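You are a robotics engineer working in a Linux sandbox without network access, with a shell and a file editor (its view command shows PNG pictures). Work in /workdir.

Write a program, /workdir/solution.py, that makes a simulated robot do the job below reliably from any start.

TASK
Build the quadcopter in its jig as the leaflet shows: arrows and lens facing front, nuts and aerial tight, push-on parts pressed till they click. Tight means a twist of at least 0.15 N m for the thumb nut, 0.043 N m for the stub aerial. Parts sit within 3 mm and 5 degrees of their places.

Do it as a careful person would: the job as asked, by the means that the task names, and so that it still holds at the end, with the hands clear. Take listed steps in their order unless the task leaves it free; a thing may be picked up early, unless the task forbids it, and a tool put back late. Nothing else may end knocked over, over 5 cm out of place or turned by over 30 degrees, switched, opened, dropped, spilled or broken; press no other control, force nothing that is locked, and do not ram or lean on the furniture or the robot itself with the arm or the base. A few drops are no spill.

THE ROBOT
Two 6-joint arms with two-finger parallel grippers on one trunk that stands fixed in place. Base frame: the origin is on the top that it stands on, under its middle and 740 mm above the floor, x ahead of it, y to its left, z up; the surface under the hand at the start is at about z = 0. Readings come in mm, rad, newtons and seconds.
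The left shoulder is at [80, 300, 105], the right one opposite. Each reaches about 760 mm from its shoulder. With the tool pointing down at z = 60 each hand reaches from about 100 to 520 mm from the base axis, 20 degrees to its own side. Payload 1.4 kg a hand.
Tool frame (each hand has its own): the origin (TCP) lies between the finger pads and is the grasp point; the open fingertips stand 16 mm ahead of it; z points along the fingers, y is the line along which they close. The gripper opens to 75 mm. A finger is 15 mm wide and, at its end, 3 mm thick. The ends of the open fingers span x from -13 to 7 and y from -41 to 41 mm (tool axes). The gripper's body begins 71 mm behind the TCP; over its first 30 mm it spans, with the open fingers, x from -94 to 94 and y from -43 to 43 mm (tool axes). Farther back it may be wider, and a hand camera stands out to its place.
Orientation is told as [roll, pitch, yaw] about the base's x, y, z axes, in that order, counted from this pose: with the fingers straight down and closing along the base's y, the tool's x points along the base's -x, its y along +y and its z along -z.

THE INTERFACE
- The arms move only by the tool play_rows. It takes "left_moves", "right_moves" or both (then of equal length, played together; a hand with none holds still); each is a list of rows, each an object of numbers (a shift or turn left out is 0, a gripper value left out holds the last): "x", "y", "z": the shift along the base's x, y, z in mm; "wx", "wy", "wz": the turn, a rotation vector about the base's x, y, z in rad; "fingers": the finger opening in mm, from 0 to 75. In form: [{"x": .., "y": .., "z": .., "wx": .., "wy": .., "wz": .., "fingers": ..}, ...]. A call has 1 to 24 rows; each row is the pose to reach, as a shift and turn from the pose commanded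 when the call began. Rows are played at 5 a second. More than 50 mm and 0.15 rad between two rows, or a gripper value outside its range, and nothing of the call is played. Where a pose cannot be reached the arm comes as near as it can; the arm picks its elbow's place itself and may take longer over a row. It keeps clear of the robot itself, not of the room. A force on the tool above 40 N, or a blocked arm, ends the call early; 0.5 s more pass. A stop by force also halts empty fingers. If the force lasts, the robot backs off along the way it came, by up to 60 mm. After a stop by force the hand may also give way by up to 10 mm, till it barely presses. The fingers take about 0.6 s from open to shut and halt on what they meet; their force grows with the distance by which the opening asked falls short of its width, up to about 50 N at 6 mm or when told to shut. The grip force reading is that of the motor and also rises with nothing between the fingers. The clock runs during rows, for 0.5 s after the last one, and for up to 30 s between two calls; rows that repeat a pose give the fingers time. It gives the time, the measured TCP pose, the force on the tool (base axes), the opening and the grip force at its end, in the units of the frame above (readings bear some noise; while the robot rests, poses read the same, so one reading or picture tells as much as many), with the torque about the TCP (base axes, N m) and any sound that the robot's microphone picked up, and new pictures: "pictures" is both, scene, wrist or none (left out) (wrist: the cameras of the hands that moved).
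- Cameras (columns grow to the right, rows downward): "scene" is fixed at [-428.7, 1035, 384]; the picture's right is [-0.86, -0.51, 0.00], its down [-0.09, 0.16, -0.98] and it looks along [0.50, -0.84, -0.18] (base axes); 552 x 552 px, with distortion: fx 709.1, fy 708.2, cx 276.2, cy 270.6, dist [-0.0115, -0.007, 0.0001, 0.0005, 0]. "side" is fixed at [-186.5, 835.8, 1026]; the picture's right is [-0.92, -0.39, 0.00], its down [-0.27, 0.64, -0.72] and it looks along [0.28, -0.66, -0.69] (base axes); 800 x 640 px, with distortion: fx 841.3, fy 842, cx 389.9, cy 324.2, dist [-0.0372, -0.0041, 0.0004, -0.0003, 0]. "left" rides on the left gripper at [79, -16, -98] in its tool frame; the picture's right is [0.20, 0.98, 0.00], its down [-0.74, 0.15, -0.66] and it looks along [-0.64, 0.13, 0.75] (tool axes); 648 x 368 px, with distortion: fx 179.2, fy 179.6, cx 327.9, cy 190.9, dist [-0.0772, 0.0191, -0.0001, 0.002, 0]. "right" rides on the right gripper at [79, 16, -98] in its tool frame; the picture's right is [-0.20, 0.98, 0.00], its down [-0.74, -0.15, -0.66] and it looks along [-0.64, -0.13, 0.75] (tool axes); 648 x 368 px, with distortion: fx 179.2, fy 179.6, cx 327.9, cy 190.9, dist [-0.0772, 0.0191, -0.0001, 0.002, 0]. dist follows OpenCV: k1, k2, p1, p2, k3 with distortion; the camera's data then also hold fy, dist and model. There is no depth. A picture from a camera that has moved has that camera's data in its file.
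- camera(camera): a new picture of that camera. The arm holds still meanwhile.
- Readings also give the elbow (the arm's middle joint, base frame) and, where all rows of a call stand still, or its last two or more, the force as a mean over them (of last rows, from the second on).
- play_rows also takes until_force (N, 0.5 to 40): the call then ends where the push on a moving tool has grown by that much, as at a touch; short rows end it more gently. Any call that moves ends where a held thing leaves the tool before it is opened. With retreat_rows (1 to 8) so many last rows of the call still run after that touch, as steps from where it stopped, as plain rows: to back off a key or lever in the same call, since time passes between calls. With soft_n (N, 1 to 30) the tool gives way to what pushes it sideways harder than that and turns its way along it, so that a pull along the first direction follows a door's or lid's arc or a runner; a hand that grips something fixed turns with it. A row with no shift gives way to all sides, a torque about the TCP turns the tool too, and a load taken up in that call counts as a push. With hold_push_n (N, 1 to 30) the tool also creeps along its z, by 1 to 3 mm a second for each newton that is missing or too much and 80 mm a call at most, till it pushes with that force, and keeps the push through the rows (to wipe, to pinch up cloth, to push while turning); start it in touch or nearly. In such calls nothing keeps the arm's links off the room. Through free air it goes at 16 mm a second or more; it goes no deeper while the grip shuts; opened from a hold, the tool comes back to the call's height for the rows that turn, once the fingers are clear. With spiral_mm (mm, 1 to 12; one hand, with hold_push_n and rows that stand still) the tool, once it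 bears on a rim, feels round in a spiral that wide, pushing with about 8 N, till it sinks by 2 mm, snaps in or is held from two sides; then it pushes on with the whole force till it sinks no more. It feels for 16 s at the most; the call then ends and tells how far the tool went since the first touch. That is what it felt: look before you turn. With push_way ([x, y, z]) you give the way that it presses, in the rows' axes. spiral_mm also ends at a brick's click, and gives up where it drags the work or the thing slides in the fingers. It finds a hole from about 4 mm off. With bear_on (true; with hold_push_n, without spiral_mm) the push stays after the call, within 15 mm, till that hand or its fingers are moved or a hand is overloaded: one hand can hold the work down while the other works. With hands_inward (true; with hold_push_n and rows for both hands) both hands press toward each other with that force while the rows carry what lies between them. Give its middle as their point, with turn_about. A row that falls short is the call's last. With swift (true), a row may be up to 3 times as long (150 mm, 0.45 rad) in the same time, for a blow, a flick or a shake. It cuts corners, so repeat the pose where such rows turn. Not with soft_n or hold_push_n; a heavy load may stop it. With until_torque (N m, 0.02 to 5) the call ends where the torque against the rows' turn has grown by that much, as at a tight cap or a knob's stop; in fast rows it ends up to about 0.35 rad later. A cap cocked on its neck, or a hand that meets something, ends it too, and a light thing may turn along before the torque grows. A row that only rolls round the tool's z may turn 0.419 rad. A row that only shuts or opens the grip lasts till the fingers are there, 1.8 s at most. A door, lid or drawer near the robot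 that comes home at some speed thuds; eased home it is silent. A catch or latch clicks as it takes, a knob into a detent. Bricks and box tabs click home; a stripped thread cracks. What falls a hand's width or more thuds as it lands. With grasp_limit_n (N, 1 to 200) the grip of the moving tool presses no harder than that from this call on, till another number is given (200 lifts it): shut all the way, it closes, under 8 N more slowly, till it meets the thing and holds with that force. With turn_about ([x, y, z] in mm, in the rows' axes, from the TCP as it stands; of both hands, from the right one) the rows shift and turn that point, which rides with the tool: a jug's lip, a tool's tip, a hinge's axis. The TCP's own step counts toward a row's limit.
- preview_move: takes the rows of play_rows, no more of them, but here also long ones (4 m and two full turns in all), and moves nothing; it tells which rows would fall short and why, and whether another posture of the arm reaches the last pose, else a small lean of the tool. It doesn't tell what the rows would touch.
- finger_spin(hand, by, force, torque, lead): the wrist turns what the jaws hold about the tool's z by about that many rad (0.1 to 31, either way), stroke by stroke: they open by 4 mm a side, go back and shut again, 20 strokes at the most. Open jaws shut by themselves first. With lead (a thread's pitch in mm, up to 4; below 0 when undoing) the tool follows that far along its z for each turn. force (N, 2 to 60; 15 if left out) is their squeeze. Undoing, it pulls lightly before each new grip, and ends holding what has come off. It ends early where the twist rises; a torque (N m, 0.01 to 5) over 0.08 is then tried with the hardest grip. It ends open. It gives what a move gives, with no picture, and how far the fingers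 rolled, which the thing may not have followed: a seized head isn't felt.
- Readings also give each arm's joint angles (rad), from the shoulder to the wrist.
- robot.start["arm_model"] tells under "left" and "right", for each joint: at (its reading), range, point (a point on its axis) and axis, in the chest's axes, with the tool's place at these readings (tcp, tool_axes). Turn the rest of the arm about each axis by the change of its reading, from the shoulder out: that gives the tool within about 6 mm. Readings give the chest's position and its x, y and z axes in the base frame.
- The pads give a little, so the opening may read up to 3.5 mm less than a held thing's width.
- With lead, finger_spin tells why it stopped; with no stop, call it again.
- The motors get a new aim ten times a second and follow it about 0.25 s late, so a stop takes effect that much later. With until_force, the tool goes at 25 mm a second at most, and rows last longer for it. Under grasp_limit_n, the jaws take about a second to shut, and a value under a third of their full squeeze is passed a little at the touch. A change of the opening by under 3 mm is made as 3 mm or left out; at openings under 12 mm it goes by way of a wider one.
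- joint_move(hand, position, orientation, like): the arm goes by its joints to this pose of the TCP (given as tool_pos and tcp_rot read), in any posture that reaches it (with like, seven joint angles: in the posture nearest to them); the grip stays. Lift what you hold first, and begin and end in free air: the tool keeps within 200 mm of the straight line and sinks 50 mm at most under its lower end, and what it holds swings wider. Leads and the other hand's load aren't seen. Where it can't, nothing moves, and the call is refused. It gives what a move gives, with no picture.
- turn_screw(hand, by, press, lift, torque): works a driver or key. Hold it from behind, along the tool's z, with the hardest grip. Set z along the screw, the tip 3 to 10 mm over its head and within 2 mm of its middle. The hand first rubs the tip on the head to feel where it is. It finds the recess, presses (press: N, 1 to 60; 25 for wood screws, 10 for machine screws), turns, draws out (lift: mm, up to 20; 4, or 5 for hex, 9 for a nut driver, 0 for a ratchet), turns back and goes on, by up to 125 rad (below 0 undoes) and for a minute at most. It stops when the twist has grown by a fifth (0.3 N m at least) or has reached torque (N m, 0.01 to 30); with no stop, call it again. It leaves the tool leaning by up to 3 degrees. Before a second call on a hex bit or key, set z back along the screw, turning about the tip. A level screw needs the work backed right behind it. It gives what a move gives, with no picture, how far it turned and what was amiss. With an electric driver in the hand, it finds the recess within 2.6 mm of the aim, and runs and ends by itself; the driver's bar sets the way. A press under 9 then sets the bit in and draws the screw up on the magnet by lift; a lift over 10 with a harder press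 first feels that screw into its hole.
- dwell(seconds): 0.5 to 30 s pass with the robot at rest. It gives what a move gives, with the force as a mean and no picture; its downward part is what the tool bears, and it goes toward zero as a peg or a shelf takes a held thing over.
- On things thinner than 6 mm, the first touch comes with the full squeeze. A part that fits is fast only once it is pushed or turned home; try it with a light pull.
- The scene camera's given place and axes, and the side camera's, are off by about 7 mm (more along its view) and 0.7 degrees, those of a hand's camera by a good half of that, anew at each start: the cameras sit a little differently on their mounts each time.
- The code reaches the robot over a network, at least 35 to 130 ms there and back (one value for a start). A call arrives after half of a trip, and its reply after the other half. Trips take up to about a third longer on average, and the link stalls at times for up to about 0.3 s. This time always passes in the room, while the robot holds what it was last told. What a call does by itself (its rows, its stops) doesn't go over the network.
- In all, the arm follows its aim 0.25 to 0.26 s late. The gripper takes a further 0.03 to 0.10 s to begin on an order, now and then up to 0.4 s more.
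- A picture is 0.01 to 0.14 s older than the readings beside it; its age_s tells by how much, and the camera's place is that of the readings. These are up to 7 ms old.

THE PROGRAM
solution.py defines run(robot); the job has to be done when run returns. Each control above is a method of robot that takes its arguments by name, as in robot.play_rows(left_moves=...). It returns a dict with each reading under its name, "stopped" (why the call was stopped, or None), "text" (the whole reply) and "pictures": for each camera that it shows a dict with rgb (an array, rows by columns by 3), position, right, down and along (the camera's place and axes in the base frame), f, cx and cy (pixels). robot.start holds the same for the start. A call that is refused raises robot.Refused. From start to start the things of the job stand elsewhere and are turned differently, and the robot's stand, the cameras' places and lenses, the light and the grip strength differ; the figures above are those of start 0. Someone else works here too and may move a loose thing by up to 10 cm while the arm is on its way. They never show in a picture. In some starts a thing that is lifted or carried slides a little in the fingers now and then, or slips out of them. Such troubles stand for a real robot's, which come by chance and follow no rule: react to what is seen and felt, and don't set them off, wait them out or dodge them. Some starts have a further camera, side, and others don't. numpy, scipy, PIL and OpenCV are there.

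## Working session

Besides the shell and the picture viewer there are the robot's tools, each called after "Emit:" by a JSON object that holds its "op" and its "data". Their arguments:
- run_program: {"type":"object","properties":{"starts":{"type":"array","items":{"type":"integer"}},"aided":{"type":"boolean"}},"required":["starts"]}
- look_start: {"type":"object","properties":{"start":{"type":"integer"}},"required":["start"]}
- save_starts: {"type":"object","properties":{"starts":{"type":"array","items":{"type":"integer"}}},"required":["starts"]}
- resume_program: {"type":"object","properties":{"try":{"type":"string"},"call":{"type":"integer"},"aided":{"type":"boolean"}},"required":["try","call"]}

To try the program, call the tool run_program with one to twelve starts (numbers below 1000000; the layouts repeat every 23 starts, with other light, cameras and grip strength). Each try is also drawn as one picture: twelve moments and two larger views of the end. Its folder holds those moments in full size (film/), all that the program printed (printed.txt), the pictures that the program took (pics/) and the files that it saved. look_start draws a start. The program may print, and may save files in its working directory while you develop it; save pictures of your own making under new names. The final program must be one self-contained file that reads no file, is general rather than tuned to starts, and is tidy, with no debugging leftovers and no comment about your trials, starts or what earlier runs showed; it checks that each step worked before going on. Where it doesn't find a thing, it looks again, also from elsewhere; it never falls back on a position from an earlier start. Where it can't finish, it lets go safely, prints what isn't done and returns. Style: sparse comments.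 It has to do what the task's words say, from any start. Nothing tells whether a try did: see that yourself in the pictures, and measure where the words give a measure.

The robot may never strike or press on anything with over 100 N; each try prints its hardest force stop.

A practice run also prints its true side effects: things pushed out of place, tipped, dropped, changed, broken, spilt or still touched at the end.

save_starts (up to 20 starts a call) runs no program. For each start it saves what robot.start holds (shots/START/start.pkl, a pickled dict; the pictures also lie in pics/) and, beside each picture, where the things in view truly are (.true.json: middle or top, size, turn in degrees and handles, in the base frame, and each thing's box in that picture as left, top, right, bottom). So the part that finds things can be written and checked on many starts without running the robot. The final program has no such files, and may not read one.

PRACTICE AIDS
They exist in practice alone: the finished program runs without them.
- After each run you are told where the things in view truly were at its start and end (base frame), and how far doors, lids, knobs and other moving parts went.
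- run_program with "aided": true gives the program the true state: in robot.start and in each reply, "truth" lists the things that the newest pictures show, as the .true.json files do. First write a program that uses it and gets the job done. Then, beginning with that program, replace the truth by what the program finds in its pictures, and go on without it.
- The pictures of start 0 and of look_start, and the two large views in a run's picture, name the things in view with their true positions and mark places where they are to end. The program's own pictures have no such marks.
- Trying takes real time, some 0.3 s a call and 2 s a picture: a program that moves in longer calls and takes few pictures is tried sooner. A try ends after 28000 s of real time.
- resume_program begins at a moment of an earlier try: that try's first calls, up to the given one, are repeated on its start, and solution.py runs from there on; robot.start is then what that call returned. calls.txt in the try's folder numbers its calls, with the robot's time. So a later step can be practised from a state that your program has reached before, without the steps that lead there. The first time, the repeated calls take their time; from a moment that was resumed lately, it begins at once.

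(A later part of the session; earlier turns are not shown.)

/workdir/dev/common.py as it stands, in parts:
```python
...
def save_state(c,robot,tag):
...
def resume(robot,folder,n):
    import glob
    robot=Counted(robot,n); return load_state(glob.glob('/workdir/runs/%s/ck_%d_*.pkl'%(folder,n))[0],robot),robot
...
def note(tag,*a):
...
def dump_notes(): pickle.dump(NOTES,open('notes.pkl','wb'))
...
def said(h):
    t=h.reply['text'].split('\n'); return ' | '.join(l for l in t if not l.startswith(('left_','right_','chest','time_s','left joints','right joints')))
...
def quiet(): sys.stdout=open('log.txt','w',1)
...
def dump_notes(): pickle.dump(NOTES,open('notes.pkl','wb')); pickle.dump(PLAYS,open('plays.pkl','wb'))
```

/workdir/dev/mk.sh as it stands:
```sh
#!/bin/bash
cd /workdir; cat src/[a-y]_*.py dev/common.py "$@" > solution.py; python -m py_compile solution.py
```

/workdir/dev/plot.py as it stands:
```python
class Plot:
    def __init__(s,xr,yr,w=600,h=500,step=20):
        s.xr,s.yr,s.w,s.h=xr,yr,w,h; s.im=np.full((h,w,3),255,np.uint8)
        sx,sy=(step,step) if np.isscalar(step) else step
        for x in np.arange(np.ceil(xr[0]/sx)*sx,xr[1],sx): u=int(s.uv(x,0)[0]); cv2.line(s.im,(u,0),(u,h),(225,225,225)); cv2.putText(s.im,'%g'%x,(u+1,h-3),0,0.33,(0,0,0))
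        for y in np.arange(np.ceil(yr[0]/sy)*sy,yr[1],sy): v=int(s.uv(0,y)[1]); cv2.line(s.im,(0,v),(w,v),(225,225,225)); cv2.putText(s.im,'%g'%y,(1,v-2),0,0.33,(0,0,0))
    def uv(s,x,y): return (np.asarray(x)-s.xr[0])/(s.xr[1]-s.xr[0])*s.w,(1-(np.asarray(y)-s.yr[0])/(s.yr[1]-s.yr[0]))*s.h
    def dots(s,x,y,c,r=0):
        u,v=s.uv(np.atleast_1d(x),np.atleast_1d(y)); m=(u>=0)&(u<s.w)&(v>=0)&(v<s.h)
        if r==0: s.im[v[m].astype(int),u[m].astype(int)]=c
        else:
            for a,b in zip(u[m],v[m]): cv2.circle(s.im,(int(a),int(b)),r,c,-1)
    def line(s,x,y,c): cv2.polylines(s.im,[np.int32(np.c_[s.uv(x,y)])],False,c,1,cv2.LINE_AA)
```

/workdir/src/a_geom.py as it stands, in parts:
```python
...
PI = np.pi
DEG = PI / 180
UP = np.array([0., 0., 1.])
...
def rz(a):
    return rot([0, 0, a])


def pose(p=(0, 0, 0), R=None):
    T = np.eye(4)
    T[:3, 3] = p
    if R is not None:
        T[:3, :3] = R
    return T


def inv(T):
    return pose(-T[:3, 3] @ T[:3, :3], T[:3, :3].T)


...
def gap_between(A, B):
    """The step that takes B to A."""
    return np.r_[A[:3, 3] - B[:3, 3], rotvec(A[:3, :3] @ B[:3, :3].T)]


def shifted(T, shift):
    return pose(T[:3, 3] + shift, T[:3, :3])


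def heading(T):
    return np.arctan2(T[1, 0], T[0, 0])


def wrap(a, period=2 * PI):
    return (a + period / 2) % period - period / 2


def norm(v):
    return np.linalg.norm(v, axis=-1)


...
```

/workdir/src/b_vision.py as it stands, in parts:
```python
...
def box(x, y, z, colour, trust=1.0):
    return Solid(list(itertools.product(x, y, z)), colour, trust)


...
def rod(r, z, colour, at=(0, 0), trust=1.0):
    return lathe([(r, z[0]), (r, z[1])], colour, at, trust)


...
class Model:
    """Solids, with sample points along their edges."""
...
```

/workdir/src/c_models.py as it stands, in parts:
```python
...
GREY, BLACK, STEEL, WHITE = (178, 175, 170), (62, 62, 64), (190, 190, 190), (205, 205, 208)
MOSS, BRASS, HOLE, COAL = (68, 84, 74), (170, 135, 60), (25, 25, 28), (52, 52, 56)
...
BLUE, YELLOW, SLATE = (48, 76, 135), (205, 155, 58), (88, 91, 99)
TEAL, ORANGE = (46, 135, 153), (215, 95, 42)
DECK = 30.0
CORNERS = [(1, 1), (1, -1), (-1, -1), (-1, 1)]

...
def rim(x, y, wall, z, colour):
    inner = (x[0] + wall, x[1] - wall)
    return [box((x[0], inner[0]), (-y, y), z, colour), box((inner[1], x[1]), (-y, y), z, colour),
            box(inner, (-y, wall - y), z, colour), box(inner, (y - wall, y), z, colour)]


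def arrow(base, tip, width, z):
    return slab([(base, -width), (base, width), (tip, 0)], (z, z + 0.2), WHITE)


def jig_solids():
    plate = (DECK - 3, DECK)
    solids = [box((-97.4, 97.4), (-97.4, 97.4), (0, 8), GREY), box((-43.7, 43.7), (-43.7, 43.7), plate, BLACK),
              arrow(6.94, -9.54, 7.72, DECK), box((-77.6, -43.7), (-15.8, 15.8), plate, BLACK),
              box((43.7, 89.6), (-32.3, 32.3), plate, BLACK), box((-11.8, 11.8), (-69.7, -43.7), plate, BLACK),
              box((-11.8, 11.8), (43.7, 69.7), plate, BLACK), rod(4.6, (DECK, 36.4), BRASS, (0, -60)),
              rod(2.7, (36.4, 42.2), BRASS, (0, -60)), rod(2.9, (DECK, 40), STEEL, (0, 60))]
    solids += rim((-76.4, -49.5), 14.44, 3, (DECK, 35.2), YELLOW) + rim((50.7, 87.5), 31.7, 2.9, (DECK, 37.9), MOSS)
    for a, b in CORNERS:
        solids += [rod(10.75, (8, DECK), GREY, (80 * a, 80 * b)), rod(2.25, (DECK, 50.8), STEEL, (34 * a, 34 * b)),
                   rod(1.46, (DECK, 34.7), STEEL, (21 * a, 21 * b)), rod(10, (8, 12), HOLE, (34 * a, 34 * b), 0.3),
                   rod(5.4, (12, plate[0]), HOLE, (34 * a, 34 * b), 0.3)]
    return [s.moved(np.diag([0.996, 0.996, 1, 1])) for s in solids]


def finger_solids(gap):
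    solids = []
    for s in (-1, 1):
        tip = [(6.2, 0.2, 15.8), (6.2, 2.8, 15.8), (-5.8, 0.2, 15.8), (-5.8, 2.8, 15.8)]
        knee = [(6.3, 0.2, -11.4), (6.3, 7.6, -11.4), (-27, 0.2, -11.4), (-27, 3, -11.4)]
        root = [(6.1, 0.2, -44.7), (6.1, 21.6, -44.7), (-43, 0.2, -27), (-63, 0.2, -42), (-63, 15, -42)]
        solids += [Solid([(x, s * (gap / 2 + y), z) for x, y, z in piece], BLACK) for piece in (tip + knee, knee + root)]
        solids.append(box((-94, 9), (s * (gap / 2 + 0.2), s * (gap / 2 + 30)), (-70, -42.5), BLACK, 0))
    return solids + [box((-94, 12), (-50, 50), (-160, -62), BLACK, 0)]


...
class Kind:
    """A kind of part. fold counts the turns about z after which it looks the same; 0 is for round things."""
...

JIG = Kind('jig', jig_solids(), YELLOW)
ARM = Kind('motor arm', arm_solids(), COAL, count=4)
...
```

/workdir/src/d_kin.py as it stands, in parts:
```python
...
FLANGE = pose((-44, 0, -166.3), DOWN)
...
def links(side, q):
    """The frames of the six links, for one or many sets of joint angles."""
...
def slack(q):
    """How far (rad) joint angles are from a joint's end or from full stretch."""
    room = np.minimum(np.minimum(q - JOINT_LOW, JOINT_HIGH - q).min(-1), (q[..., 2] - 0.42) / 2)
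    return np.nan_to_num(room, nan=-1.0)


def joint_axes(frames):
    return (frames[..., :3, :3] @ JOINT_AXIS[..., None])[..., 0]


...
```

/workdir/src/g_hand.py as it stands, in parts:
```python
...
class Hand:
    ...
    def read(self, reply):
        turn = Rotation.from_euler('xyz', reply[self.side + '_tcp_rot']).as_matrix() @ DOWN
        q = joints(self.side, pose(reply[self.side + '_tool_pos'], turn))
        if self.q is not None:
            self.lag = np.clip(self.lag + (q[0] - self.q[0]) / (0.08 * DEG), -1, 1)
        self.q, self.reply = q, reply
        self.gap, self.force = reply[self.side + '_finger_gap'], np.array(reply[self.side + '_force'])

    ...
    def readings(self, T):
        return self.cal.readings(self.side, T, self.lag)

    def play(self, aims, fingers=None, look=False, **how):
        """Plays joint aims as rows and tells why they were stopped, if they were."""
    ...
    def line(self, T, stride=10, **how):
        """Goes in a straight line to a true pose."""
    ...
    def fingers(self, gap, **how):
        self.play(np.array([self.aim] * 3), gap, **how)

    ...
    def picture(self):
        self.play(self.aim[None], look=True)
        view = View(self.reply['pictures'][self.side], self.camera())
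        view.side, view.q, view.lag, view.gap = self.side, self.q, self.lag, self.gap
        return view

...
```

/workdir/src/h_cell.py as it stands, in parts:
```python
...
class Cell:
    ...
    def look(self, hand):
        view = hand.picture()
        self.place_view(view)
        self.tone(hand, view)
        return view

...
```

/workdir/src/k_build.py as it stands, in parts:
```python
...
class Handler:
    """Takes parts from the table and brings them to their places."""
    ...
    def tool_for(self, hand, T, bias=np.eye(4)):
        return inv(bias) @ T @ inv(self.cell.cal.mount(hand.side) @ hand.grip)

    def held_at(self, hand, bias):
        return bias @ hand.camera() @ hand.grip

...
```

View /workdir/pics/a.png

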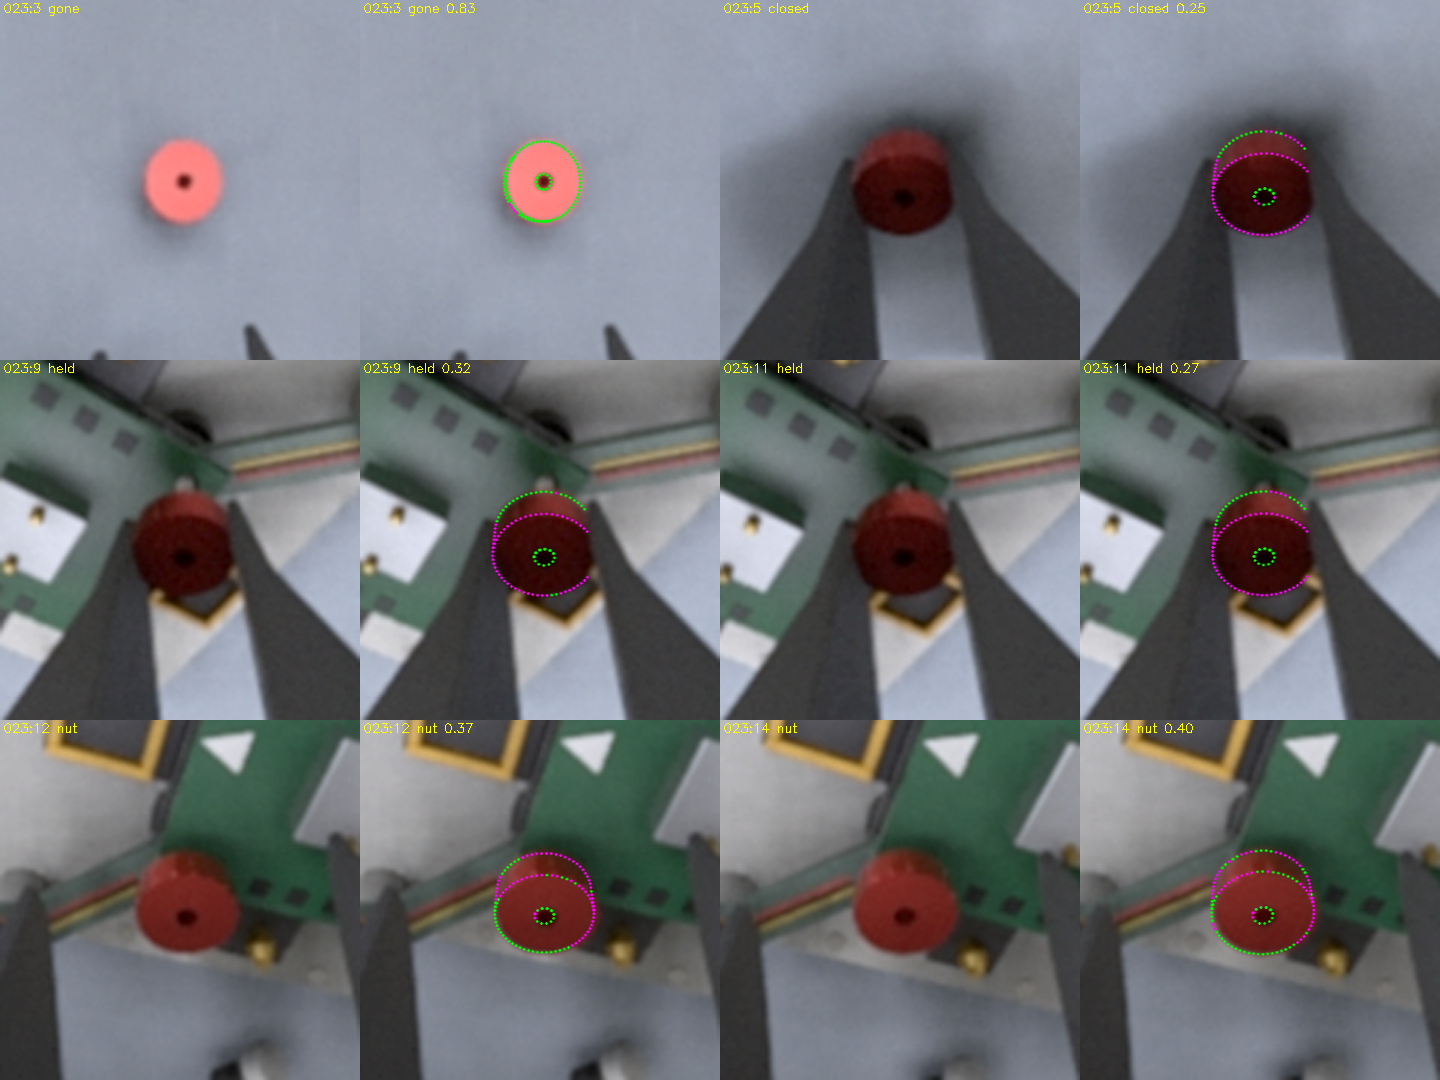

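```bash
cd /workdir; cat > dev/e10.py <<'E'
def tr(h,name,near):
    L=[t for t in h.reply.get('truth',[]) if name in t['name']]
    L.sort(key=lambda t:norm(np.array(t['centre'][:2])-near[:2])); 
    return {k:v for k,v in L[0].items() if k not in('box','name','size')} if L else None
def run(robot):
    quiet(); c,robot=resume(robot,'023_start0',432); H=Handler(c)
    leg,p,goal,bias=c.dev; h=leg.hand; at=goal[:3,3]
    def show(tag):
        t=np.array(h.reply[h.side+'_torque']); s=said(h); v=c.look(h); note(tag,gap_between(H.held_at(h,bias),goal).round(2),h,'T',t,'q6 %.2f'%h.q[5],s,tr(h,'nut',at),h.reply['time_s'])
    try:
        show('begin'); print({k:v for k,v in h.reply.items() if k not in('pictures','truth','text')}); print(h.reply['truth'][:3])
        h.line(H.tool_for(h,shifted(goal,-1*UP),bias),2); show('down')
        h.play(np.array([h.aim]*10),hold_push_n=4); show('pushed')
        for k in range(3):
            T=H.held_at(h,bias); T=pose([at[0],at[1],T[2,3]],rz(heading(T)))
            for a in (0.6,1.2,1.8) if k==0 else (0.8,1.6,2.4,3.2):
                tool=H.tool_for(h,shifted(T@pose(R=rz(-a)),-2*UP),bias)
                if slack(h.readings(tool))<0.03: break
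                h.line(tool,until_torque=0.2); show('turn %.1f'%a)
            h.fingers(33); show('open')
            T=H.held_at(h,bias); T=pose([at[0],at[1],T[2,3]],rz(heading(T)))
            for a in (1,2,2.6,3.2):
                tool=H.tool_for(h,T@pose(R=rz(a)),bias)
                if slack(h.readings(tool))<0.03: break
                h.line(tool)
            show('back'); h.fingers(0,grasp_limit_n=20); show('shut')
    except Exception: traceback.print_exc(file=sys.stdout)
    dump_notes()
E
dev/mk.sh dev/e10.py
```

```text
(no output)
```

Emit:
{"op": "resume_program", "data": {"try": "023_start0", "call": 432, "aided": true}}

```text
start 0: the program ran to its end; ended at 772 s after 51 calls; force stops 0; side effects: quad power is still touched; quad nut1 is still touched; picture: runs/024_start0/film.png
truly, at the start (base frame, mm): motor arm middle [304.0, 113.0, 14.0], turned -177.0 degrees; motor arm middle [166.0, 13.0, 14.0], turned -161.0 degrees; motor arm middle [453.0, 48.0, 14.0], turned 169.0 degrees; motor arm middle [396.0, 188.0, 14.0], turned 98.0 degrees; power board middle [108.0, -134.0, 10.0], turned -150.0 degrees; small battery middle [489.0, 198.0, 13.0], turned 88.0 degrees; thumb nut middle [342.0, 157.0, 10.0], turned -91.0 degrees; thumb nut middle [250.0, 210.0, 10.0], turned -90.0 degrees; thumb nut middle [295.0, 269.0, 10.0], turned -129.0 degrees; thumb nut middle [238.0, 267.0, 10.0], turned -121.0 degrees; flight controller middle [548.0, -389.0, 5.0], turned 136.0 degrees; dome cover middle [246.0, -215.0, 20.0], turned -71.0 degrees; nose camera middle [160.0, 114.0, 12.0], turned 71.0 degrees; stub aerial middle [364.0, 319.0, 7.0], turned -75.0 degrees; positioning puck middle [421.0, -238.0, 12.0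], turned -117.0 degrees; teal propeller middle [472.0, -350.0, 9.0], turned -137.0 degrees
truly, at the end (base frame, mm): motor arm middle [331.0, -135.0, 45.0], turned -131.0 degrees; motor arm middle [434.0, -135.0, 50.0], turned -48.0 degrees; motor arm middle [329.0, -28.0, 47.0], turned 134.0 degrees; motor arm middle [435.0, -29.0, 55.0], turned 44.0 degrees; power board middle [383.0, -80.0, 50.0], turned -90.0 degrees; small battery middle [489.0, 198.0, 13.0], turned 88.0 degrees; thumb nut middle [342.0, 157.0, 10.0], turned -91.0 degrees; thumb nut middle [348.0, -116.0, 52.0], turned 97.0 degrees; thumb nut middle [295.0, 269.0, 10.0], turned -129.0 degrees; thumb nut middle [238.0, 267.0, 10.0], turned -121.0 degrees; dome cover middle [246.0, -215.0, 20.0], turned -71.0 degrees; nose camera middle [160.0, 114.0, 12.0], turned 71.0 degrees; stub aerial middle [364.0, 319.0, 7.0], turned -75.0 degrees; positioning puck middle [421.0, -238.0, 12.0], turned -117.0 degrees; teal propeller middle [472.0, -350.0, 9.0], turned -137.0 degrees; orange propeller middle [223.0, -412.0, 9.0], turned 155.0 degrees
```

```bash
cd /workdir; cut -c1-420 runs/024_start0/log.txt | head -70
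```

```text
begin [ 0.21  0.24 10.95 -0.    0.   -0.  ] gap 23.7 F [-0.6  0.7 -0.3] T [-0.03  0.    0.01] q6 -1.63  {'centre': [351.0, -115.0, 59.0], 'yaw': 97.0, 'tilt': 0, 'foot_top_z': [50.0, 69.0]} 685.9
{'stopped': None, 'time_s': 685.9, 'left_tool_pos': [260.7, 299.3, 181.6], 'left_tcp_rot': [0.0, -0.187, 0.003], 'left_force': [-0.5, 0.0, -0.2], 'left_mean force': [0.08, 0.02, 0.13], 'left_torque': [0.04, 0.0, -0.01], 'left_finger_gap': 33.3, 'left_finger_force': 0.0, 'left_joint angles': [0.002, -0.246, 0.0, 1.798, 1.403, 1.571, 0.005], 'left_elbow': [16.1, 300.0, 361.1], 'right_tool_pos': [349.7, -118.2, 70.7], '
[{'name': 'motor arm', 'centre': [332.0, -133.0, 44.0], 'size': [102.0, 25.0, 28.0], 'yaw': -135.0, 'tilt': 0, 'foot_top_z': [30.0, 58.0]}, {'name': 'motor arm', 'centre': [437.0, -133.0, 44.0], 'size': [102.0, 25.0, 28.0], 'yaw': -46.0, 'tilt': 0, 'foot_top_z': [30.0, 58.0]}, {'name': 'motor arm', 'centre': [332.0, -28.0, 44.0], 'size': [102.0, 25.0, 28.0], 'yaw': 135.0, 'tilt': 0, 'foot_top_z': [30.0, 58.0]}]
down [ 0.4   0.46  3.63 -0.    0.01 -0.  ] gap 23.7 F [-0.4  1.2  3.2] T [-0.09 -0.15 -0.01] q6 -1.63  {'centre': [351.0, -115.0, 52.0], 'yaw': 97.0, 'tilt': 0, 'foot_top_z': [43.0, 62.0]} 688.6
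pushed [ 0.36  0.5   3.54 -0.    0.   -0.  ] gap 23.7 F [-0.3  1.3  5.9] T [-0.07  0.11  0.01] q6 -1.63  {'centre': [351.0, -115.0, 52.0], 'yaw': 97.0, 'tilt': 0, 'foot_top_z': [43.0, 62.0]} 692.1
turn 0.6 [-0.01  0.95  3.26  0.   -0.01 -0.59] gap 23.4 F [-1.   0.9  4.1] T [-0.06  0.09  0.06] q6 -1.06  {'centre': [351.0, -115.0, 52.0], 'yaw': 64.0, 'tilt': 1, 'foot_top_z': [42.0, 62.0]} 695.1
turn 1.2 [ 0.37  0.79  2.96  0.01  0.   -1.2 ] gap 23.4 F [-1.1  2.1  5.4] T [-0.03  0.08  0.08] q6 -0.50  {'centre': [351.0, -115.0, 52.0], 'yaw': 29.0, 'tilt': 1, 'foot_top_z': [42.0, 62.0]} 698.0
turn 1.8 [ 0.3   0.63  2.85  0.01  0.01 -1.8 ] gap 23.4 F [0.7 0.5 6.6] T [-0.06  0.12  0.05] q6 0.04  {'centre': [351.0, -115.0, 52.0], 'yaw': -6.0, 'tilt': 1, 'foot_top_z': [42.0, 62.0]} 700.9
open [-0.19 -0.17 -0.06 -0.    0.01 -1.8 ] gap 33.5 F [0.1 0.9 0.4] T [-0.01  0.05  0.03] q6 0.04  {'centre': [351.0, -115.0, 52.0], 'yaw': -6.0, 'tilt': 0, 'foot_top_z': [43.0, 62.0]} 703.3
back [ 0.21  0.87 -6.79 -0.   -0.01  0.21] gap 33.5 F [0.2 0.1 0. ] T [-0.04 -0.01 -0.02] q6 -1.84  {'centre': [351.0, -114.0, 52.0], 'yaw': -6.0, 'tilt': 0, 'foot_top_z': [43.0, 62.0]} 709.9
shut [ 0.1   1.38 -6.6  -0.   -0.01  0.21] gap 22.6 F [ 0.5 -0.1  0.1] T [ 0.01  0.01 -0.01] q6 -1.84  {'centre': [351.0, -114.0, 52.0], 'yaw': -11.0, 'tilt': 0, 'foot_top_z': [42.0, 62.0]} 712.6
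turn 0.8 [ 0.36  0.91 -7.33  0.   -0.01 -0.57] gap 22.6 F [-0.7  0.4  3.4] T [-0.07  0.09  0.06] q6 -1.07  {'centre': [351.0, -114.0, 52.0], 'yaw': -55.0, 'tilt': 0, 'foot_top_z': [42.0, 61.0]} 716.4
turn 1.6 [ 0.09  1.23 -7.38  0.01  0.01 -1.39] gap 22.6 F [-1.1  1.3  5.8] T [-0.02  0.01  0.11] q6 -0.33  {'centre': [351.0, -114.0, 52.0], 'yaw': -102.0, 'tilt': 0, 'foot_top_z': [42.0, 61.0]} 720.1
turn 2.4 [-0.11  1.14 -7.54  0.    0.02 -2.19] gap 22.6 F [0.1 1.3 5.6] T [-0.06 -0.03  0.02] q6 0.38  {'centre': [351.0, -114.0, 52.0], 'yaw': -148.0, 'tilt': 0, 'foot_top_z': [42.0, 61.0]} 723.5
turn 3.2 [ 0.56  1.22 -7.72  0.01  0.03 -2.98] gap 22.6 F [0.  0.5 4.7] T [ 0.06 -0.08  0.06] q6 1.10  {'centre': [351.0, -114.0, 52.0], 'yaw': 167.0, 'tilt': 0, 'foot_top_z': [42.0, 61.0]} 726.8
open [-0.57  0.51 -7.81  0.01  0.03 -2.98] gap 32.8 F [-0.6  1.1  3.9] T [ 0.02 -0.01  0.05] q6 1.10  {'centre': [351.0, -114.0, 52.0], 'yaw': 167.0, 'tilt': 0, 'foot_top_z': [42.0, 61.0]} 728.9
back [10.84 -1.09 -7.52 -0.01 -0.05  0.21] gap 33.3 F [ 1.7 -0.9  3.3] T [ 0.03 -0.03 -0.02] q6 -1.86  {'centre': [351.0, -114.0, 52.0], 'yaw': -119.0, 'tilt': 0, 'foot_top_z': [42.0, 61.0]} 739.8
shut [ 9.26 -2.83 -7.21 -0.01 -0.04  0.22] gap 23.9 F [0.3 0.7 3. ] T [-0.02  0.01 -0.04] q6 -1.87  {'centre': [351.0, -114.0, 52.0], 'yaw': -118.0, 'tilt': 0, 'foot_top_z': [42.0, 61.0]} 742.6
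turn 0.8 [ 1.76 -8.42 -7.18 -0.03 -0.02 -0.57] gap 22.9 F [-1.3 -0.7  3.9] T [0.09 0.02 0.06] q6 -1.08  {'centre': [351.0, -114.0, 52.0], 'yaw': -151.0, 'tilt': 0, 'foot_top_z': [42.0, 61.0]} 747.1
turn 1.6 [-7.19 -7.44 -7.4  -0.04  0.   -1.37] gap 22.6 F [-1.5 -1.6  5.4] T [0.03 0.03 0.06] q6 -0.34  {'centre': [351.0, -114.0, 52.0], 'yaw': 167.0, 'tilt': 0, 'foot_top_z': [42.0, 61.0]} 751.2
turn 2.4 [-11.32  -0.49  -7.94  -0.05   0.04  -2.16] gap 22.4 F [-1.1 -0.5  6.1] T [0.03 0.1  0.1 ] q6 0.36  {'centre': [351.0, -114.0, 51.0], 'yaw': 123.0, 'tilt': 0, 'foot_top_z': [42.0, 61.0]} 754.6
turn 3.2 [-18.85   5.37  -7.44  -0.07   0.08  -2.56] gap 22.4 F [-0.1 -0.3 -1.9] T [-0.05  0.11  0.07] q6 0.72 stopped in row 6 (right hand): the torque grew by the amount asked; the commanded pose is now the measured one {'centre': [350.0, -114.0, 52.0], 'yaw': 103.0, 'tilt': 1, 'foot_top_z': [42.0, 61.0]} 758.7
open [-19.05   5.34  -7.45  -0.07   0.08  -2.57] gap 33.3 F [-0.5 -0.1 -0.8] T [ 0.   -0.02  0.03] q6 0.73  {'centre': [351.0, -114.0, 51.0], 'yaw': 103.0, 'tilt': 0, 'foot_top_z': [42.0, 61.0]} 761.0
back [  9.5 -21.6  -6.3  -3.4  -1.7  -2.9] gap 33.3 F [ 4.5 -3.  -0.1] T [-0.44  0.21 -0.59] q6 -1.61  {'centre': [349.0, -115.0, 52.0], 'yaw': 96.0, 'tilt': 4, 'foot_top_z': [41.0, 62.0]} 769.6
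shut [ 13.6 -19.   -5.3  -2.9  -2.3  -1.7] gap 21.8 F [ 4.  -3.2  0.1] T [-0.29  0.06 -0.28] q6 -1.64  {'centre': [348.0, -116.0, 52.0], 'yaw': 97.0, 'tilt': 5, 'foot_top_z': [41.0, 63.0]} 772.3
```

```bash
cd /workdir; cat > dev/e10.py <<'E'
def tr(h,name,near):
    L=[t for t in h.reply.get('truth',[]) if name in t['name']]
    L.sort(key=lambda t:norm(np.array(t['centre'][:2])-near[:2])); 
    return [L[0][k] for k in ('centre','yaw','tilt','foot_top_z')] if L else None
def run(robot):
    quiet(); c,robot=resume(robot,'023_start0',432); H=Handler(c)
    leg,p,goal,bias=c.dev; h=leg.hand; at=goal[:3,3]
    def show(tag):
        t=np.array(h.reply[h.side+'_torque']); s=said(h); f=h.force; v=h.picture(); print(tag,(bias@h.tool())[:3,3]-at,'hd %.0f'%(heading(h.tool())/DEG),'gap',h.gap,h.reply[h.side+'_finger_force'],'F',f,'T',t,'q6 %.2f'%h.q[5],s[:90],tr(h,'nut',at),h.reply['time_s'])
    try:
        h.line(H.tool_for(h,shifted(goal,2*UP),bias),2); show('down')
        centre=(inv(bias)@goal)[:3,3]; T0=H.tool_for(h,goal,bias)
        def tool(a,z): return pose(centre+z*UP,rz(-a))@pose(-centre)@T0
        def arc(a,b,z0,z1,step=0.14,**how):
            n=int(abs(b-a)/step)+2
            return h.play(h.readings(np.array([tool(u,z) for u,z in zip(np.linspace(a,b,n),np.linspace(z0,z1,n))]))[1:],**how)
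        angles=np.arange(-1,4.5,0.1); ok=slack(h.readings(np.array([tool(a,3) for a in angles])))>0.05; lo,hi=angles[ok][[0,-1]]; print(lo,hi)
        a,z,total=0,2.5,0
        h.fingers(0,grasp_limit_n=20)
        for k in range(16):
            z1=max(0,min(z,5-(total+hi-a)/2/PI*0.8)); st=arc(a,hi,z,z1,until_torque=0.2); z=z1
            b=-wrap(heading(h.tool())-heading(T0)+1.7)+1.7; total+=b-a; a=b
            show('turn %.1f'%total)
            if st: break
            h.fingers(33); arc(hi,lo,z,z); a=lo; h.fingers(0,grasp_limit_n=20); h.play(np.array([h.aim]*3))
        c.dev=(leg,p,goal,bias,a,z); save_state(c,robot,'tight')
        for lim in (10,20,200):
            h.fingers(33); arc(a,lo,z,z); a=lo; h.fingers(0,grasp_limit_n=lim); h.play(np.array([h.aim]*3)); show('grip %d'%lim)
            for k in range(8):
                arc(a,a+0.06*(1+k//3),z,z,0.05); a+=0.06*(1+k//3); show(' step')
        h.fingers(33)
    except Exception: traceback.print_exc(file=sys.stdout)
    dump_notes()
E
dev/mk.sh dev/e10.py
```

```text
(no output)
```

Emit:
{"op": "resume_program", "data": {"try": "023_start0", "call": 432, "aided": true}}

```text
start 0: the program ran to its end; ended at 951 s after 143 calls; force stops 0; side effects: none; picture: runs/025_start0/film.png
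truly, at the start (base frame, mm): motor arm middle [304.0, 113.0, 14.0], turned -177.0 degrees; motor arm middle [166.0, 13.0, 14.0], turned -161.0 degrees; motor arm middle [453.0, 48.0, 14.0], turned 169.0 degrees; motor arm middle [396.0, 188.0, 14.0], turned 98.0 degrees; power board middle [108.0, -134.0, 10.0], turned -150.0 degrees; small battery middle [489.0, 198.0, 13.0], turned 88.0 degrees; thumb nut middle [342.0, 157.0, 10.0], turned -91.0 degrees; thumb nut middle [250.0, 210.0, 10.0], turned -90.0 degrees; thumb nut middle [295.0, 269.0, 10.0], turned -129.0 degrees; thumb nut middle [238.0, 267.0, 10.0], turned -121.0 degrees; flight controller middle [548.0, -389.0, 5.0], turned 136.0 degrees; dome cover middle [246.0, -215.0, 20.0], turned -71.0 degrees; nose camera middle [160.0, 114.0, 12.0], turned 71.0 degrees; stub aerial middle [364.0, 319.0, 7.0], turned -75.0 degrees; positioning puck middle [421.0, -238.0, 12.0], turned -117.0 degrees; teal propeller middle [472.0, -350.0, 9.0], turned -137.0 degrees
truly, at the end (base frame, mm): motor arm middle [331.0, -131.0, 44.0], turned -138.0 degrees; motor arm middle [436.0, -134.0, 44.0], turned -48.0 degrees; motor arm middle [333.0, -27.0, 44.0], turned 134.0 degrees; motor arm middle [437.0, -27.0, 44.0], turned 46.0 degrees; power board middle [385.0, -80.0, 44.0], turned -91.0 degrees; small battery middle [489.0, 198.0, 13.0], turned 88.0 degrees; thumb nut middle [342.0, 157.0, 10.0], turned -91.0 degrees; thumb nut middle [351.0, -114.0, 47.0], turned 38.0 degrees; thumb nut middle [295.0, 269.0, 10.0], turned -129.0 degrees; thumb nut middle [238.0, 267.0, 10.0], turned -121.0 degrees; flight controller middle [548.0, -389.0, 5.0], turned 136.0 degrees; dome cover middle [246.0, -215.0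, 20.0], turned -71.0 degrees; nose camera middle [160.0, 114.0, 12.0], turned 71.0 degrees; stub aerial middle [364.0, 319.0, 7.0], turned -75.0 degrees; positioning puck middle [421.0, -238.0, 12.0], turned -117.0 degrees; orange propeller middle [223.0, -412.0, 9.0], turned 155.0 degrees
```

```bash
cd /workdir; cut -c1-260 runs/025_start0/log.txt | head -70
```

```text
down [ 1.03  0.31 27.47] hd -45 gap 23.7 49.8 F [-0.4  1.4  3.5] T [-0.08 -0.16 -0.02] q6 -1.63  [[351.0, -115.0, 52.0], 97.0, 0, [43.0, 62.0]] 687.5
-0.30000000000000016 3.799999999999999
turn 3.8 [ 0.62  0.69 26.4 ] hd 98 gap 23.7 19.7 F [-1.6  0.2  0.6] T [-0.03 -0.05  0.04] q6 1.90  [[351.0, -114.0, 52.0], -116.0, 0, [42.0, 61.0]] 696.4
turn 7.9 [ 0.35  1.46 24.6 ] hd 98 gap 23.9 18.7 F [ 0.2  0.7 -0.1] T [ 0.   -0.11  0.07] q6 1.91  [[351.0, -115.0, 51.0], 10.0, 0, [42.0, 61.0]] 716.2
turn 12.0 [-0.27  2.36 25.29] hd 98 gap 23.9 19.0 F [-0.5  0.9 -0.1] T [ 0.07 -0.12  0.03] q6 1.91  [[351.0, -115.0, 51.0], 135.0, 0, [41.0, 60.0]] 736.1
turn 16.0 [ 0.2   1.63 25.19] hd 98 gap 22.6 17.4 F [1.1 1.1 0.9] T [-0.06  0.05  0.02] q6 1.91  [[351.0, -114.0, 50.0], -104.0, 0, [41.0, 60.0]] 756.0
turn 20.1 [-0.53  0.76 24.33] hd 98 gap 22.6 19.5 F [1.5 0.1 0.8] T [-0.07 -0.13  0.03] q6 1.91  [[351.0, -114.0, 50.0], 29.0, 0, [40.0, 59.0]] 775.9
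turn 24.2 [-0.64  1.26 24.93] hd 98 gap 22.6 18.8 F [2.1 0.9 0.8] T [-0.1   0.08  0.04] q6 1.92  [[351.0, -114.0, 49.0], 163.0, 0, [40.0, 59.0]] 795.6
turn 28.3 [ 0.04  2.37 24.39] hd 98 gap 22.6 18.7 F [0.5 1.  0.1] T [-0.07 -0.07  0.09] q6 1.91  [[351.0, -115.0, 49.0], -61.0, 0, [39.0, 58.0]] 815.7
turn 32.4 [-0.15  0.49 23.43] hd 98 gap 22.6 18.9 F [2.6 1.1 0.3] T [-0.15  0.06  0.07] q6 1.91  [[350.0, -114.0, 48.0], 74.0, 0, [39.0, 58.0]] 835.7
turn 36.5 [-0.31  0.63 23.23] hd 98 gap 22.4 18.6 F [-0.5  1.1  1.2] T [-0.07 -0.16  0.03] q6 1.91  [[351.0, -114.0, 48.0], -151.0, 0, [38.0, 57.0]] 855.5
turn 39.2 [-2.36  1.62 23.88] hd 178 gap 22.6 18.9 F [-0.6 -0.1 -0.9] T [-0.05  0.05 -0.06] q6 0.58 stopped in row 5 (right hand): the torque grew by the amount asked; the commanded pose is  [[351.0, -114.0, 47.0], 66.0, 0, [38.0, 57.0]] 874.3
grip 10 [ 0.92  1.02 22.6 ] hd -28 gap 24.2 12.9 F [ 0.4  0.  -0.2] T [0.02 0.02 0.  ] q6 -1.95  [[351.0, -114.0, 47.0], 66.0, 0, [38.0, 57.0]] 884.9
 step [ 0.77  0.44 22.71] hd -31 gap 24.2 12.5 F [-1.6 -1.5  0.8] T [ 0.02 -0.04  0.09] q6 -1.90  [[351.0, -114.0, 47.0], 65.0, 0, [38.0, 57.0]] 886.8
 step [ 0.28  1.12 22.7 ] hd -34 gap 23.9 11.4 F [ 1.1  0.8 -0.3] T [-0.01  0.08  0.06] q6 -1.83  [[351.0, -115.0, 47.0], 66.0, 0, [38.0, 57.0]] 888.8
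 step [ 0.26  0.79 22.69] hd -38 gap 23.7 9.9 F [-0.1  0.9 -0.8] T [-0.09  0.06  0.05] q6 -1.77  [[351.0, -115.0, 47.0], 66.0, 0, [38.0, 57.0]] 890.6
 step [-0.8   1.91 22.82] hd -45 gap 22.9 6.4 F [1.5 1.7 0.1] T [-0.06  0.09  0.06] q6 -1.64  [[351.0, -115.0, 47.0], 66.0, 0, [38.0, 57.0]] 892.8
 step [-0.41  1.94 22.77] hd -51 gap 23.1 7.7 F [0.2 1.6 0.3] T [0.   0.03 0.12] q6 -1.53  [[351.0, -114.0, 47.0], 65.0, 0, [38.0, 57.0]] 894.8
 step [-0.05  1.3  22.76] hd -57 gap 23.7 10.1 F [-0.6  0.1  0.5] T [0.   0.03 0.09] q6 -1.42  [[351.0, -114.0, 47.0], 65.0, 0, [38.0, 57.0]] 896.9
 step [-0.16  1.51 22.87] hd -67 gap 24.2 12.9 F [ 0.   0.1 -0.4] T [-0.01  0.06  0.06] q6 -1.24  [[351.0, -114.0, 47.0], 64.0, 0, [38.0, 57.0]] 899.2
 step [ 0.26  0.34 22.96] hd -78 gap 24.2 12.8 F [-0.9 -0.2  0.7] T [-0.01  0.    0.07] q6 -1.06  [[351.0, -114.0, 47.0], 64.0, 0, [38.0, 57.0]] 901.4
grip 20 [ 1.14  0.22 22.7 ] hd -28 gap 23.9 19.0 F [ 0.1  0.6 -0.2] T [-0.07 -0.03  0.  ] q6 -1.95  [[351.0, -114.0, 47.0], 65.0, 0, [38.0, 57.0]] 908.6
 step [ 1.52 -0.52 22.72] hd -30 gap 23.9 19.0 F [-0.4  0.2  0.5] T [-0.15  0.04  0.09] q6 -1.90  [[351.0, -114.0, 47.0], 65.0, 0, [38.0, 57.0]] 910.5
 step [ 0.25  1.08 22.5 ] hd -34 gap 23.9 18.0 F [1.4 1.1 0.2] T [-0.06  0.04  0.07] q6 -1.84  [[351.0, -114.0, 47.0], 65.0, 0, [38.0, 57.0]] 912.3
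 step [ 0.05  0.95 22.57] hd -37 gap 23.7 17.0 F [ 1.1  1.5 -0.9] T [-0.12  0.03  0.08] q6 -1.78  [[351.0, -114.0, 47.0], 65.0, 0, [38.0, 57.0]] 914.2
 step [-0.17  0.99 22.83] hd -45 gap 22.6 16.3 F [-0.5  0.  -0.3] T [-0.01 -0.01  0.  ] q6 -1.64  [[351.0, -115.0, 47.0], 65.0, 0, [38.0, 57.0]] 916.8
 step [-0.54  2.14 22.79] hd -50 gap 22.4 19.3 F [-1.6  0.5  0.3] T [-0.06  0.03  0.08] q6 -1.55  [[351.0, -114.0, 47.0], 64.0, 0, [38.0, 57.0]] 919.1
 step [-0.57  2.31 22.75] hd -56 gap 22.6 20.1 F [-0.4  0.6  0.8] T [-0.07  0.05  0.17] q6 -1.44  [[351.0, -114.0, 47.0], 58.0, 0, [38.0, 57.0]] 921.1
 step [-0.88  3.65 22.85] hd -66 gap 23.1 23.2 F [ 0.2 -1.8  0.7] T [-0.09  0.13  0.27] q6 -1.26  [[351.0, -114.0, 47.0], 54.0, 0, [38.0, 57.0]] 923.4
 step [-1.42  6.14 22.65] hd -77 gap 23.9 22.1 F [-2.8  0.3  0.1] T [-0.06 -0.07  0.2 ] q6 -1.07  [[351.0, -114.0, 47.0], 54.0, 0, [38.0, 57.0]] 925.7
grip 200 [ 1.2   0.65 22.49] hd -28 gap 23.7 50.2 F [0.6 0.9 0.3] T [-0.17  0.06  0.  ] q6 -1.94  [[351.0, -114.0, 47.0], 55.0, 0, [38.0, 57.0]] 932.7
 step [ 0.83  0.82 22.6 ] hd -29 gap 23.7 49.8 F [ 1.4  0.1 -0.1] T [-0.03  0.08  0.19] q6 -1.92  [[351.0, -114.0, 47.0], 54.0, 0, [38.0, 57.0]] 934.5
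 step [ 0.58  1.01 22.61] hd -32 gap 23.7 50.2 F [1.8 0.4 0.8] T [-0.19  0.24  0.29] q6 -1.87  [[351.0, -114.0, 47.0], 51.0, 0, [38.0, 57.0]] 936.4
 step [ 0.11  1.6  22.62] hd -35 gap 23.7 50.1 F [-0.3 -0.9 -0.2] T [-0.02  0.15  0.45] q6 -1.80  [[351.0, -114.0, 47.0], 48.0, 0, [38.0, 57.0]] 938.3
 step [ 0.85  0.96 22.49] hd -42 gap 23.7 50.3 F [-1.  -0.8  0.9] T [-0.12  0.15  0.42] q6 -1.68  [[351.0, -114.0, 47.0], 45.0, 0, [38.0, 57.0]] 940.5
 step [ 0.62  0.95 22.53] hd -50 gap 23.7 50.5 F [1.8 1.1 0.4] T [-0.12  0.1   0.15] q6 -1.55  [[351.0, -114.0, 47.0], 45.0, 0, [38.0, 57.0]] 942.6
 step [ 0.35  0.8  22.38] hd -58 gap 23.1 49.8 F [ 0.3  0.6 -0.1] T [-0.1   0.09  0.07] q6 -1.41  [[351.0, -114.0, 47.0], 45.0, 0, [38.0, 57.0]] 944.6
 step [-0.46  2.49 22.55] hd -67 gap 22.1 50.1 F [-1.2  0.2 -0.3] T [-0.05  0.03  0.29] q6 -1.25  [[351.0, -114.0, 47.0], 45.0, 0, [38.0, 57.0]] 946.9
 step [-0.66  3.55 22.25] hd -75 gap 22.1 49.9 F [0.9 0.7 0.7] T [-0.11  0.3   0.36] q6 -1.11  [[351.0, -114.0, 47.0], 38.0, 0, [38.0, 57.0]] 949.2
```

```bash
cd /workdir; grep -c -i "crack\|sound\|click" runs/025_start0/log.txt; cat > /tmp/k.py <<'E'
exec(open('dev/lib.py').read())
X=[];Y=[]
for f in ('023','024','025'):
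    for p in pickle.load(open(f'runs/{f}_start0/plays.pkl','rb')):
        if p['stopped'] or 'hold_push_n' in p['how']: continue
        fr=links(p['side'],p['q']); T=fr[-1]@FLANGE; ax=joint_axes(fr)
        J=np.c_[np.cross(ax,T[:3,3]-fr[:,:3,3])/1000,ax]
        X.append(p['aims'][-1]-p['q']); Y.append(-J@np.r_[p['force'],p['torque']])
X=np.array(X);Y=np.array(Y); print(len(X))
for j in range(6):
    k=(X[:,j]@Y[:,j])/(X[:,j]@X[:,j]); print(j,k,np.corrcoef(X[:,j],Y[:,j])[0,1],(Y[:,j]-k*X[:,j]).std(),X[:,j].std()/DEG, abs(X[:,j]).max()/DEG)
print(set(p['said'][:60] for p in pickle.load(open(f'runs/025_start0/plays.pkl','rb'))))
E
python /tmp/k.py
```

```text
0
256
0 42.251865556502665 0.7260867674333719 0.24526417017938582 0.3329261637770628 2.220868922415263
1 34.198190510462545 0.4937399840417854 0.45580307707097645 0.4013368715200307 1.2067531538898206
2 1.0635878275349528 0.0615407745273802 0.4644914986234539 0.4336072309099081 1.6709580370759114
3 4.297686569834241 0.19335559178885442 0.2617565881105156 0.6779579211916639 4.3986513726373895
4 9.795688047512247 0.7740509027140909 0.11243194640158374 0.8021219138911516 4.533138263915991
5 4.632035680561519 0.8036561618181164 0.057141935575475575 0.8971227995027944 3.6076179134601607
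{'', 'stopped in row 5 (right hand): the torque grew by the amount'}
```

```bash
cd /workdir; cat > /tmp/k.py <<'E'
exec(open('dev/lib.py').read())
X=[];Y=[]
for f in ('023','024','025'):
    last={}
    for p in pickle.load(open(f'runs/{f}_start0/plays.pkl','rb')):
        if p['stopped'] or 'hold_push_n' in p['how']: last={}; continue
        fr=links(p['side'],p['q']); T=fr[-1]@FLANGE; ax=joint_axes(fr)
        J=np.c_[np.cross(ax,T[:3,3]-fr[:,:3,3])/1000,ax]
        x,y=p['aims'][-1]-p['q'],-J@np.r_[p['force'],p['torque']]
        if p['side'] in last and abs(p['q']-last[p['side']][2]).max()<0.3: X.append(x-last[p['side']][0]); Y.append(y-last[p['side']][1])
        last[p['side']]=x,y,p['q']
        if f=='024' and len(X)<7: print((x/DEG).round(2),y.round(2),p['force'])
X=np.array(X);Y=np.array(Y); print(len(X))
for j in range(6):
    m=abs(X[:,j])>0.25*DEG
    k=(X[m,j]@Y[m,j])/(X[m,j]@X[m,j]); print(j,m.sum(),k,np.corrcoef(X[m,j],Y[m,j])[0,1],(Y[:,j]-k*X[:,j]).std(),X[:,j].std()/DEG, abs(X[:,j]).max()/DEG)
E
python /tmp/k.py
```

```text
181
0 6 15.675844219593747 0.22633260715850642 0.2876095040778728 0.10437870379904765 0.5662407255154394
1 27 8.592142715064513 0.2429959768017683 0.3188346165880519 0.17863681811374374 0.8488747690437953
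2 40 20.61378445917557 0.3365152491951262 0.42505268517585226 0.25362188303342925 1.5967350345349771
3 28 -6.232330584303723 -0.12996720074810394 0.28249118612761726 0.24029853024230563 1.7087386330077379
4 10 -5.391201284107317 -0.23705879625534265 0.14696180502469505 0.10570530456889454 0.48775030207224346
5 28 6.501504996613688 0.8393643453247991 0.06104418214580728 0.3912726755237229 2.3037156670920877
```

```bash
cd /workdir; python - <<'E'
import re
s=open('src/c_models.py').read()
old=s[s.index('def jig_solids():'):s.index('def finger_solids')]
new='''def plate_solids():
    z = (DECK - 3, DECK)
    solids = [box((-43.5, 43.5), (-43.5, 43.5), z, BLACK), arrow(6.9, -9.5, 7.7, DECK),
              box((-77.3, -43.5), (-15.7, 15.7), z, BLACK), box((43.5, 89.2), (-32.2, 32.2), z, BLACK),
              box((-11.75, 11.75), (-69.4, -43.5), z, BLACK), box((-11.75, 11.75), (43.5, 69.4), z, BLACK),
              rod(4.6, (DECK, 36.4), BRASS, (0, -MAST)), rod(2.7, (36.4, 42.2), BRASS, (0, -MAST)),
              rod(2.9, (DECK, 40), STEEL, (0, MAST))]
    solids += rim((-76.1, -49.3), 14.38, 3, (DECK, 35.2), YELLOW) + rim((50.5, 87.15), 31.57, 2.9, (DECK, 37.9), MOSS)
    for a, b in CORNERS:
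        solids += [rod(2.25, (DECK, 50.8), STEEL, (STUD * a, STUD * b)), rod(1.46, (DECK, 34.7), STEEL, (20.9 * a, 20.9 * b))]
    return solids


def stand_solids():
    solids = [box((-97, 97), (-97, 97), (0, 8), GREY)]
    for a, b in CORNERS:
        solids += [rod(10.7, (8, DECK), GREY, (79.7 * a, 79.7 * b)), rod(10, (8, 12), HOLE, (STUD * a, STUD * b), 0.3),
                   rod(5.4, (12, DECK - 3), HOLE, (STUD * a, STUD * b), 0.3)]
    return solids


'''
s=s.replace(old,new).replace("DECK = 30.0\n","DECK, STUD, MAST = 30.0, 33.9, 59.8\n").replace("JIG = Kind('jig', jig_solids(), YELLOW)","PLATE, STAND = Model(plate_solids(), 1.5), Model(stand_solids(), 1.5)\nJIG = Kind('jig', stand_solids() + plate_solids(), YELLOW)")
open('src/c_models.py','w').write(s)
E
ls pics | head -50; ls dev; grep -l leaflet dev/*.py
```

```text
a.png
b.png
d
lf1.png
lf2.png
lf3.png
lf4.png
lf5.png
lf6.png
lf7.png
lf8.png
ba.py
ba2.py
ba3.py
ba4.py
base.py
cal0.pkl
common.py
dump.py
e1.py
e10.py
e2.py
e3.py
e4.py
e5.py
e6.py
e7.py
e8.py
e9.py
fing.py
jigT.pkl
jigT2.pkl
jigdef.py
k1.py
kin0.py
layout0.pkl
layout1.pkl
layout2.pkl
layout3.pkl
layout4.pkl
layout5.pkl
layout6.pkl
layout7.pkl
lf.py
lib.py
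m.py
mk.sh
n.py
partdef.py
plot.py
refit.py
t.py
t2.py
tools.py
dev/e3.py
dev/lib.py
```

```bash
cd /workdir; cat dev/lf.py; python -c "
from PIL import Image
import glob
for f in sorted(glob.glob('pics/lf*.png')): print(f,Image.open(f).size)"
```

```text
exec(open('dev/base.py').read())
import glob
n=np.array([-0.847,0,0.531]); u=np.array([0.531,0,0.847]); o=np.array([537,0,0.])
fs=sorted(glob.glob('runs/004_start0/pics/*right.png'))[1:9]
S=3.6
ys=np.arange(130,-320,-1/S); hs=np.arange(300,-10,-1/S)
P=o+hs[:,None,None]*u+ys[None,:,None]*np.array([0,1,0])
outs=[]
for f in fs:
    c=loadcam(f[:-4]); uv=c.proj(P.reshape(-1,3)).reshape(*P.shape[:2],2).astype(np.float32)
    outs.append(cv2.remap(c.rgb,uv[...,0],uv[...,1],cv2.INTER_CUBIC)[:,:,::-1])
    cv2.imwrite('pics/lf%d.png'%len(outs),outs[-1])
pics/lf1.png (1620, 1116)
pics/lf2.png (1620, 1116)
pics/lf3.png (1620, 1116)
pics/lf4.png (1620, 1116)
pics/lf5.png (1620, 1116)
pics/lf6.png (1620, 1116)
pics/lf7.png (1620, 1116)
pics/lf8.png (1620, 1116)
```

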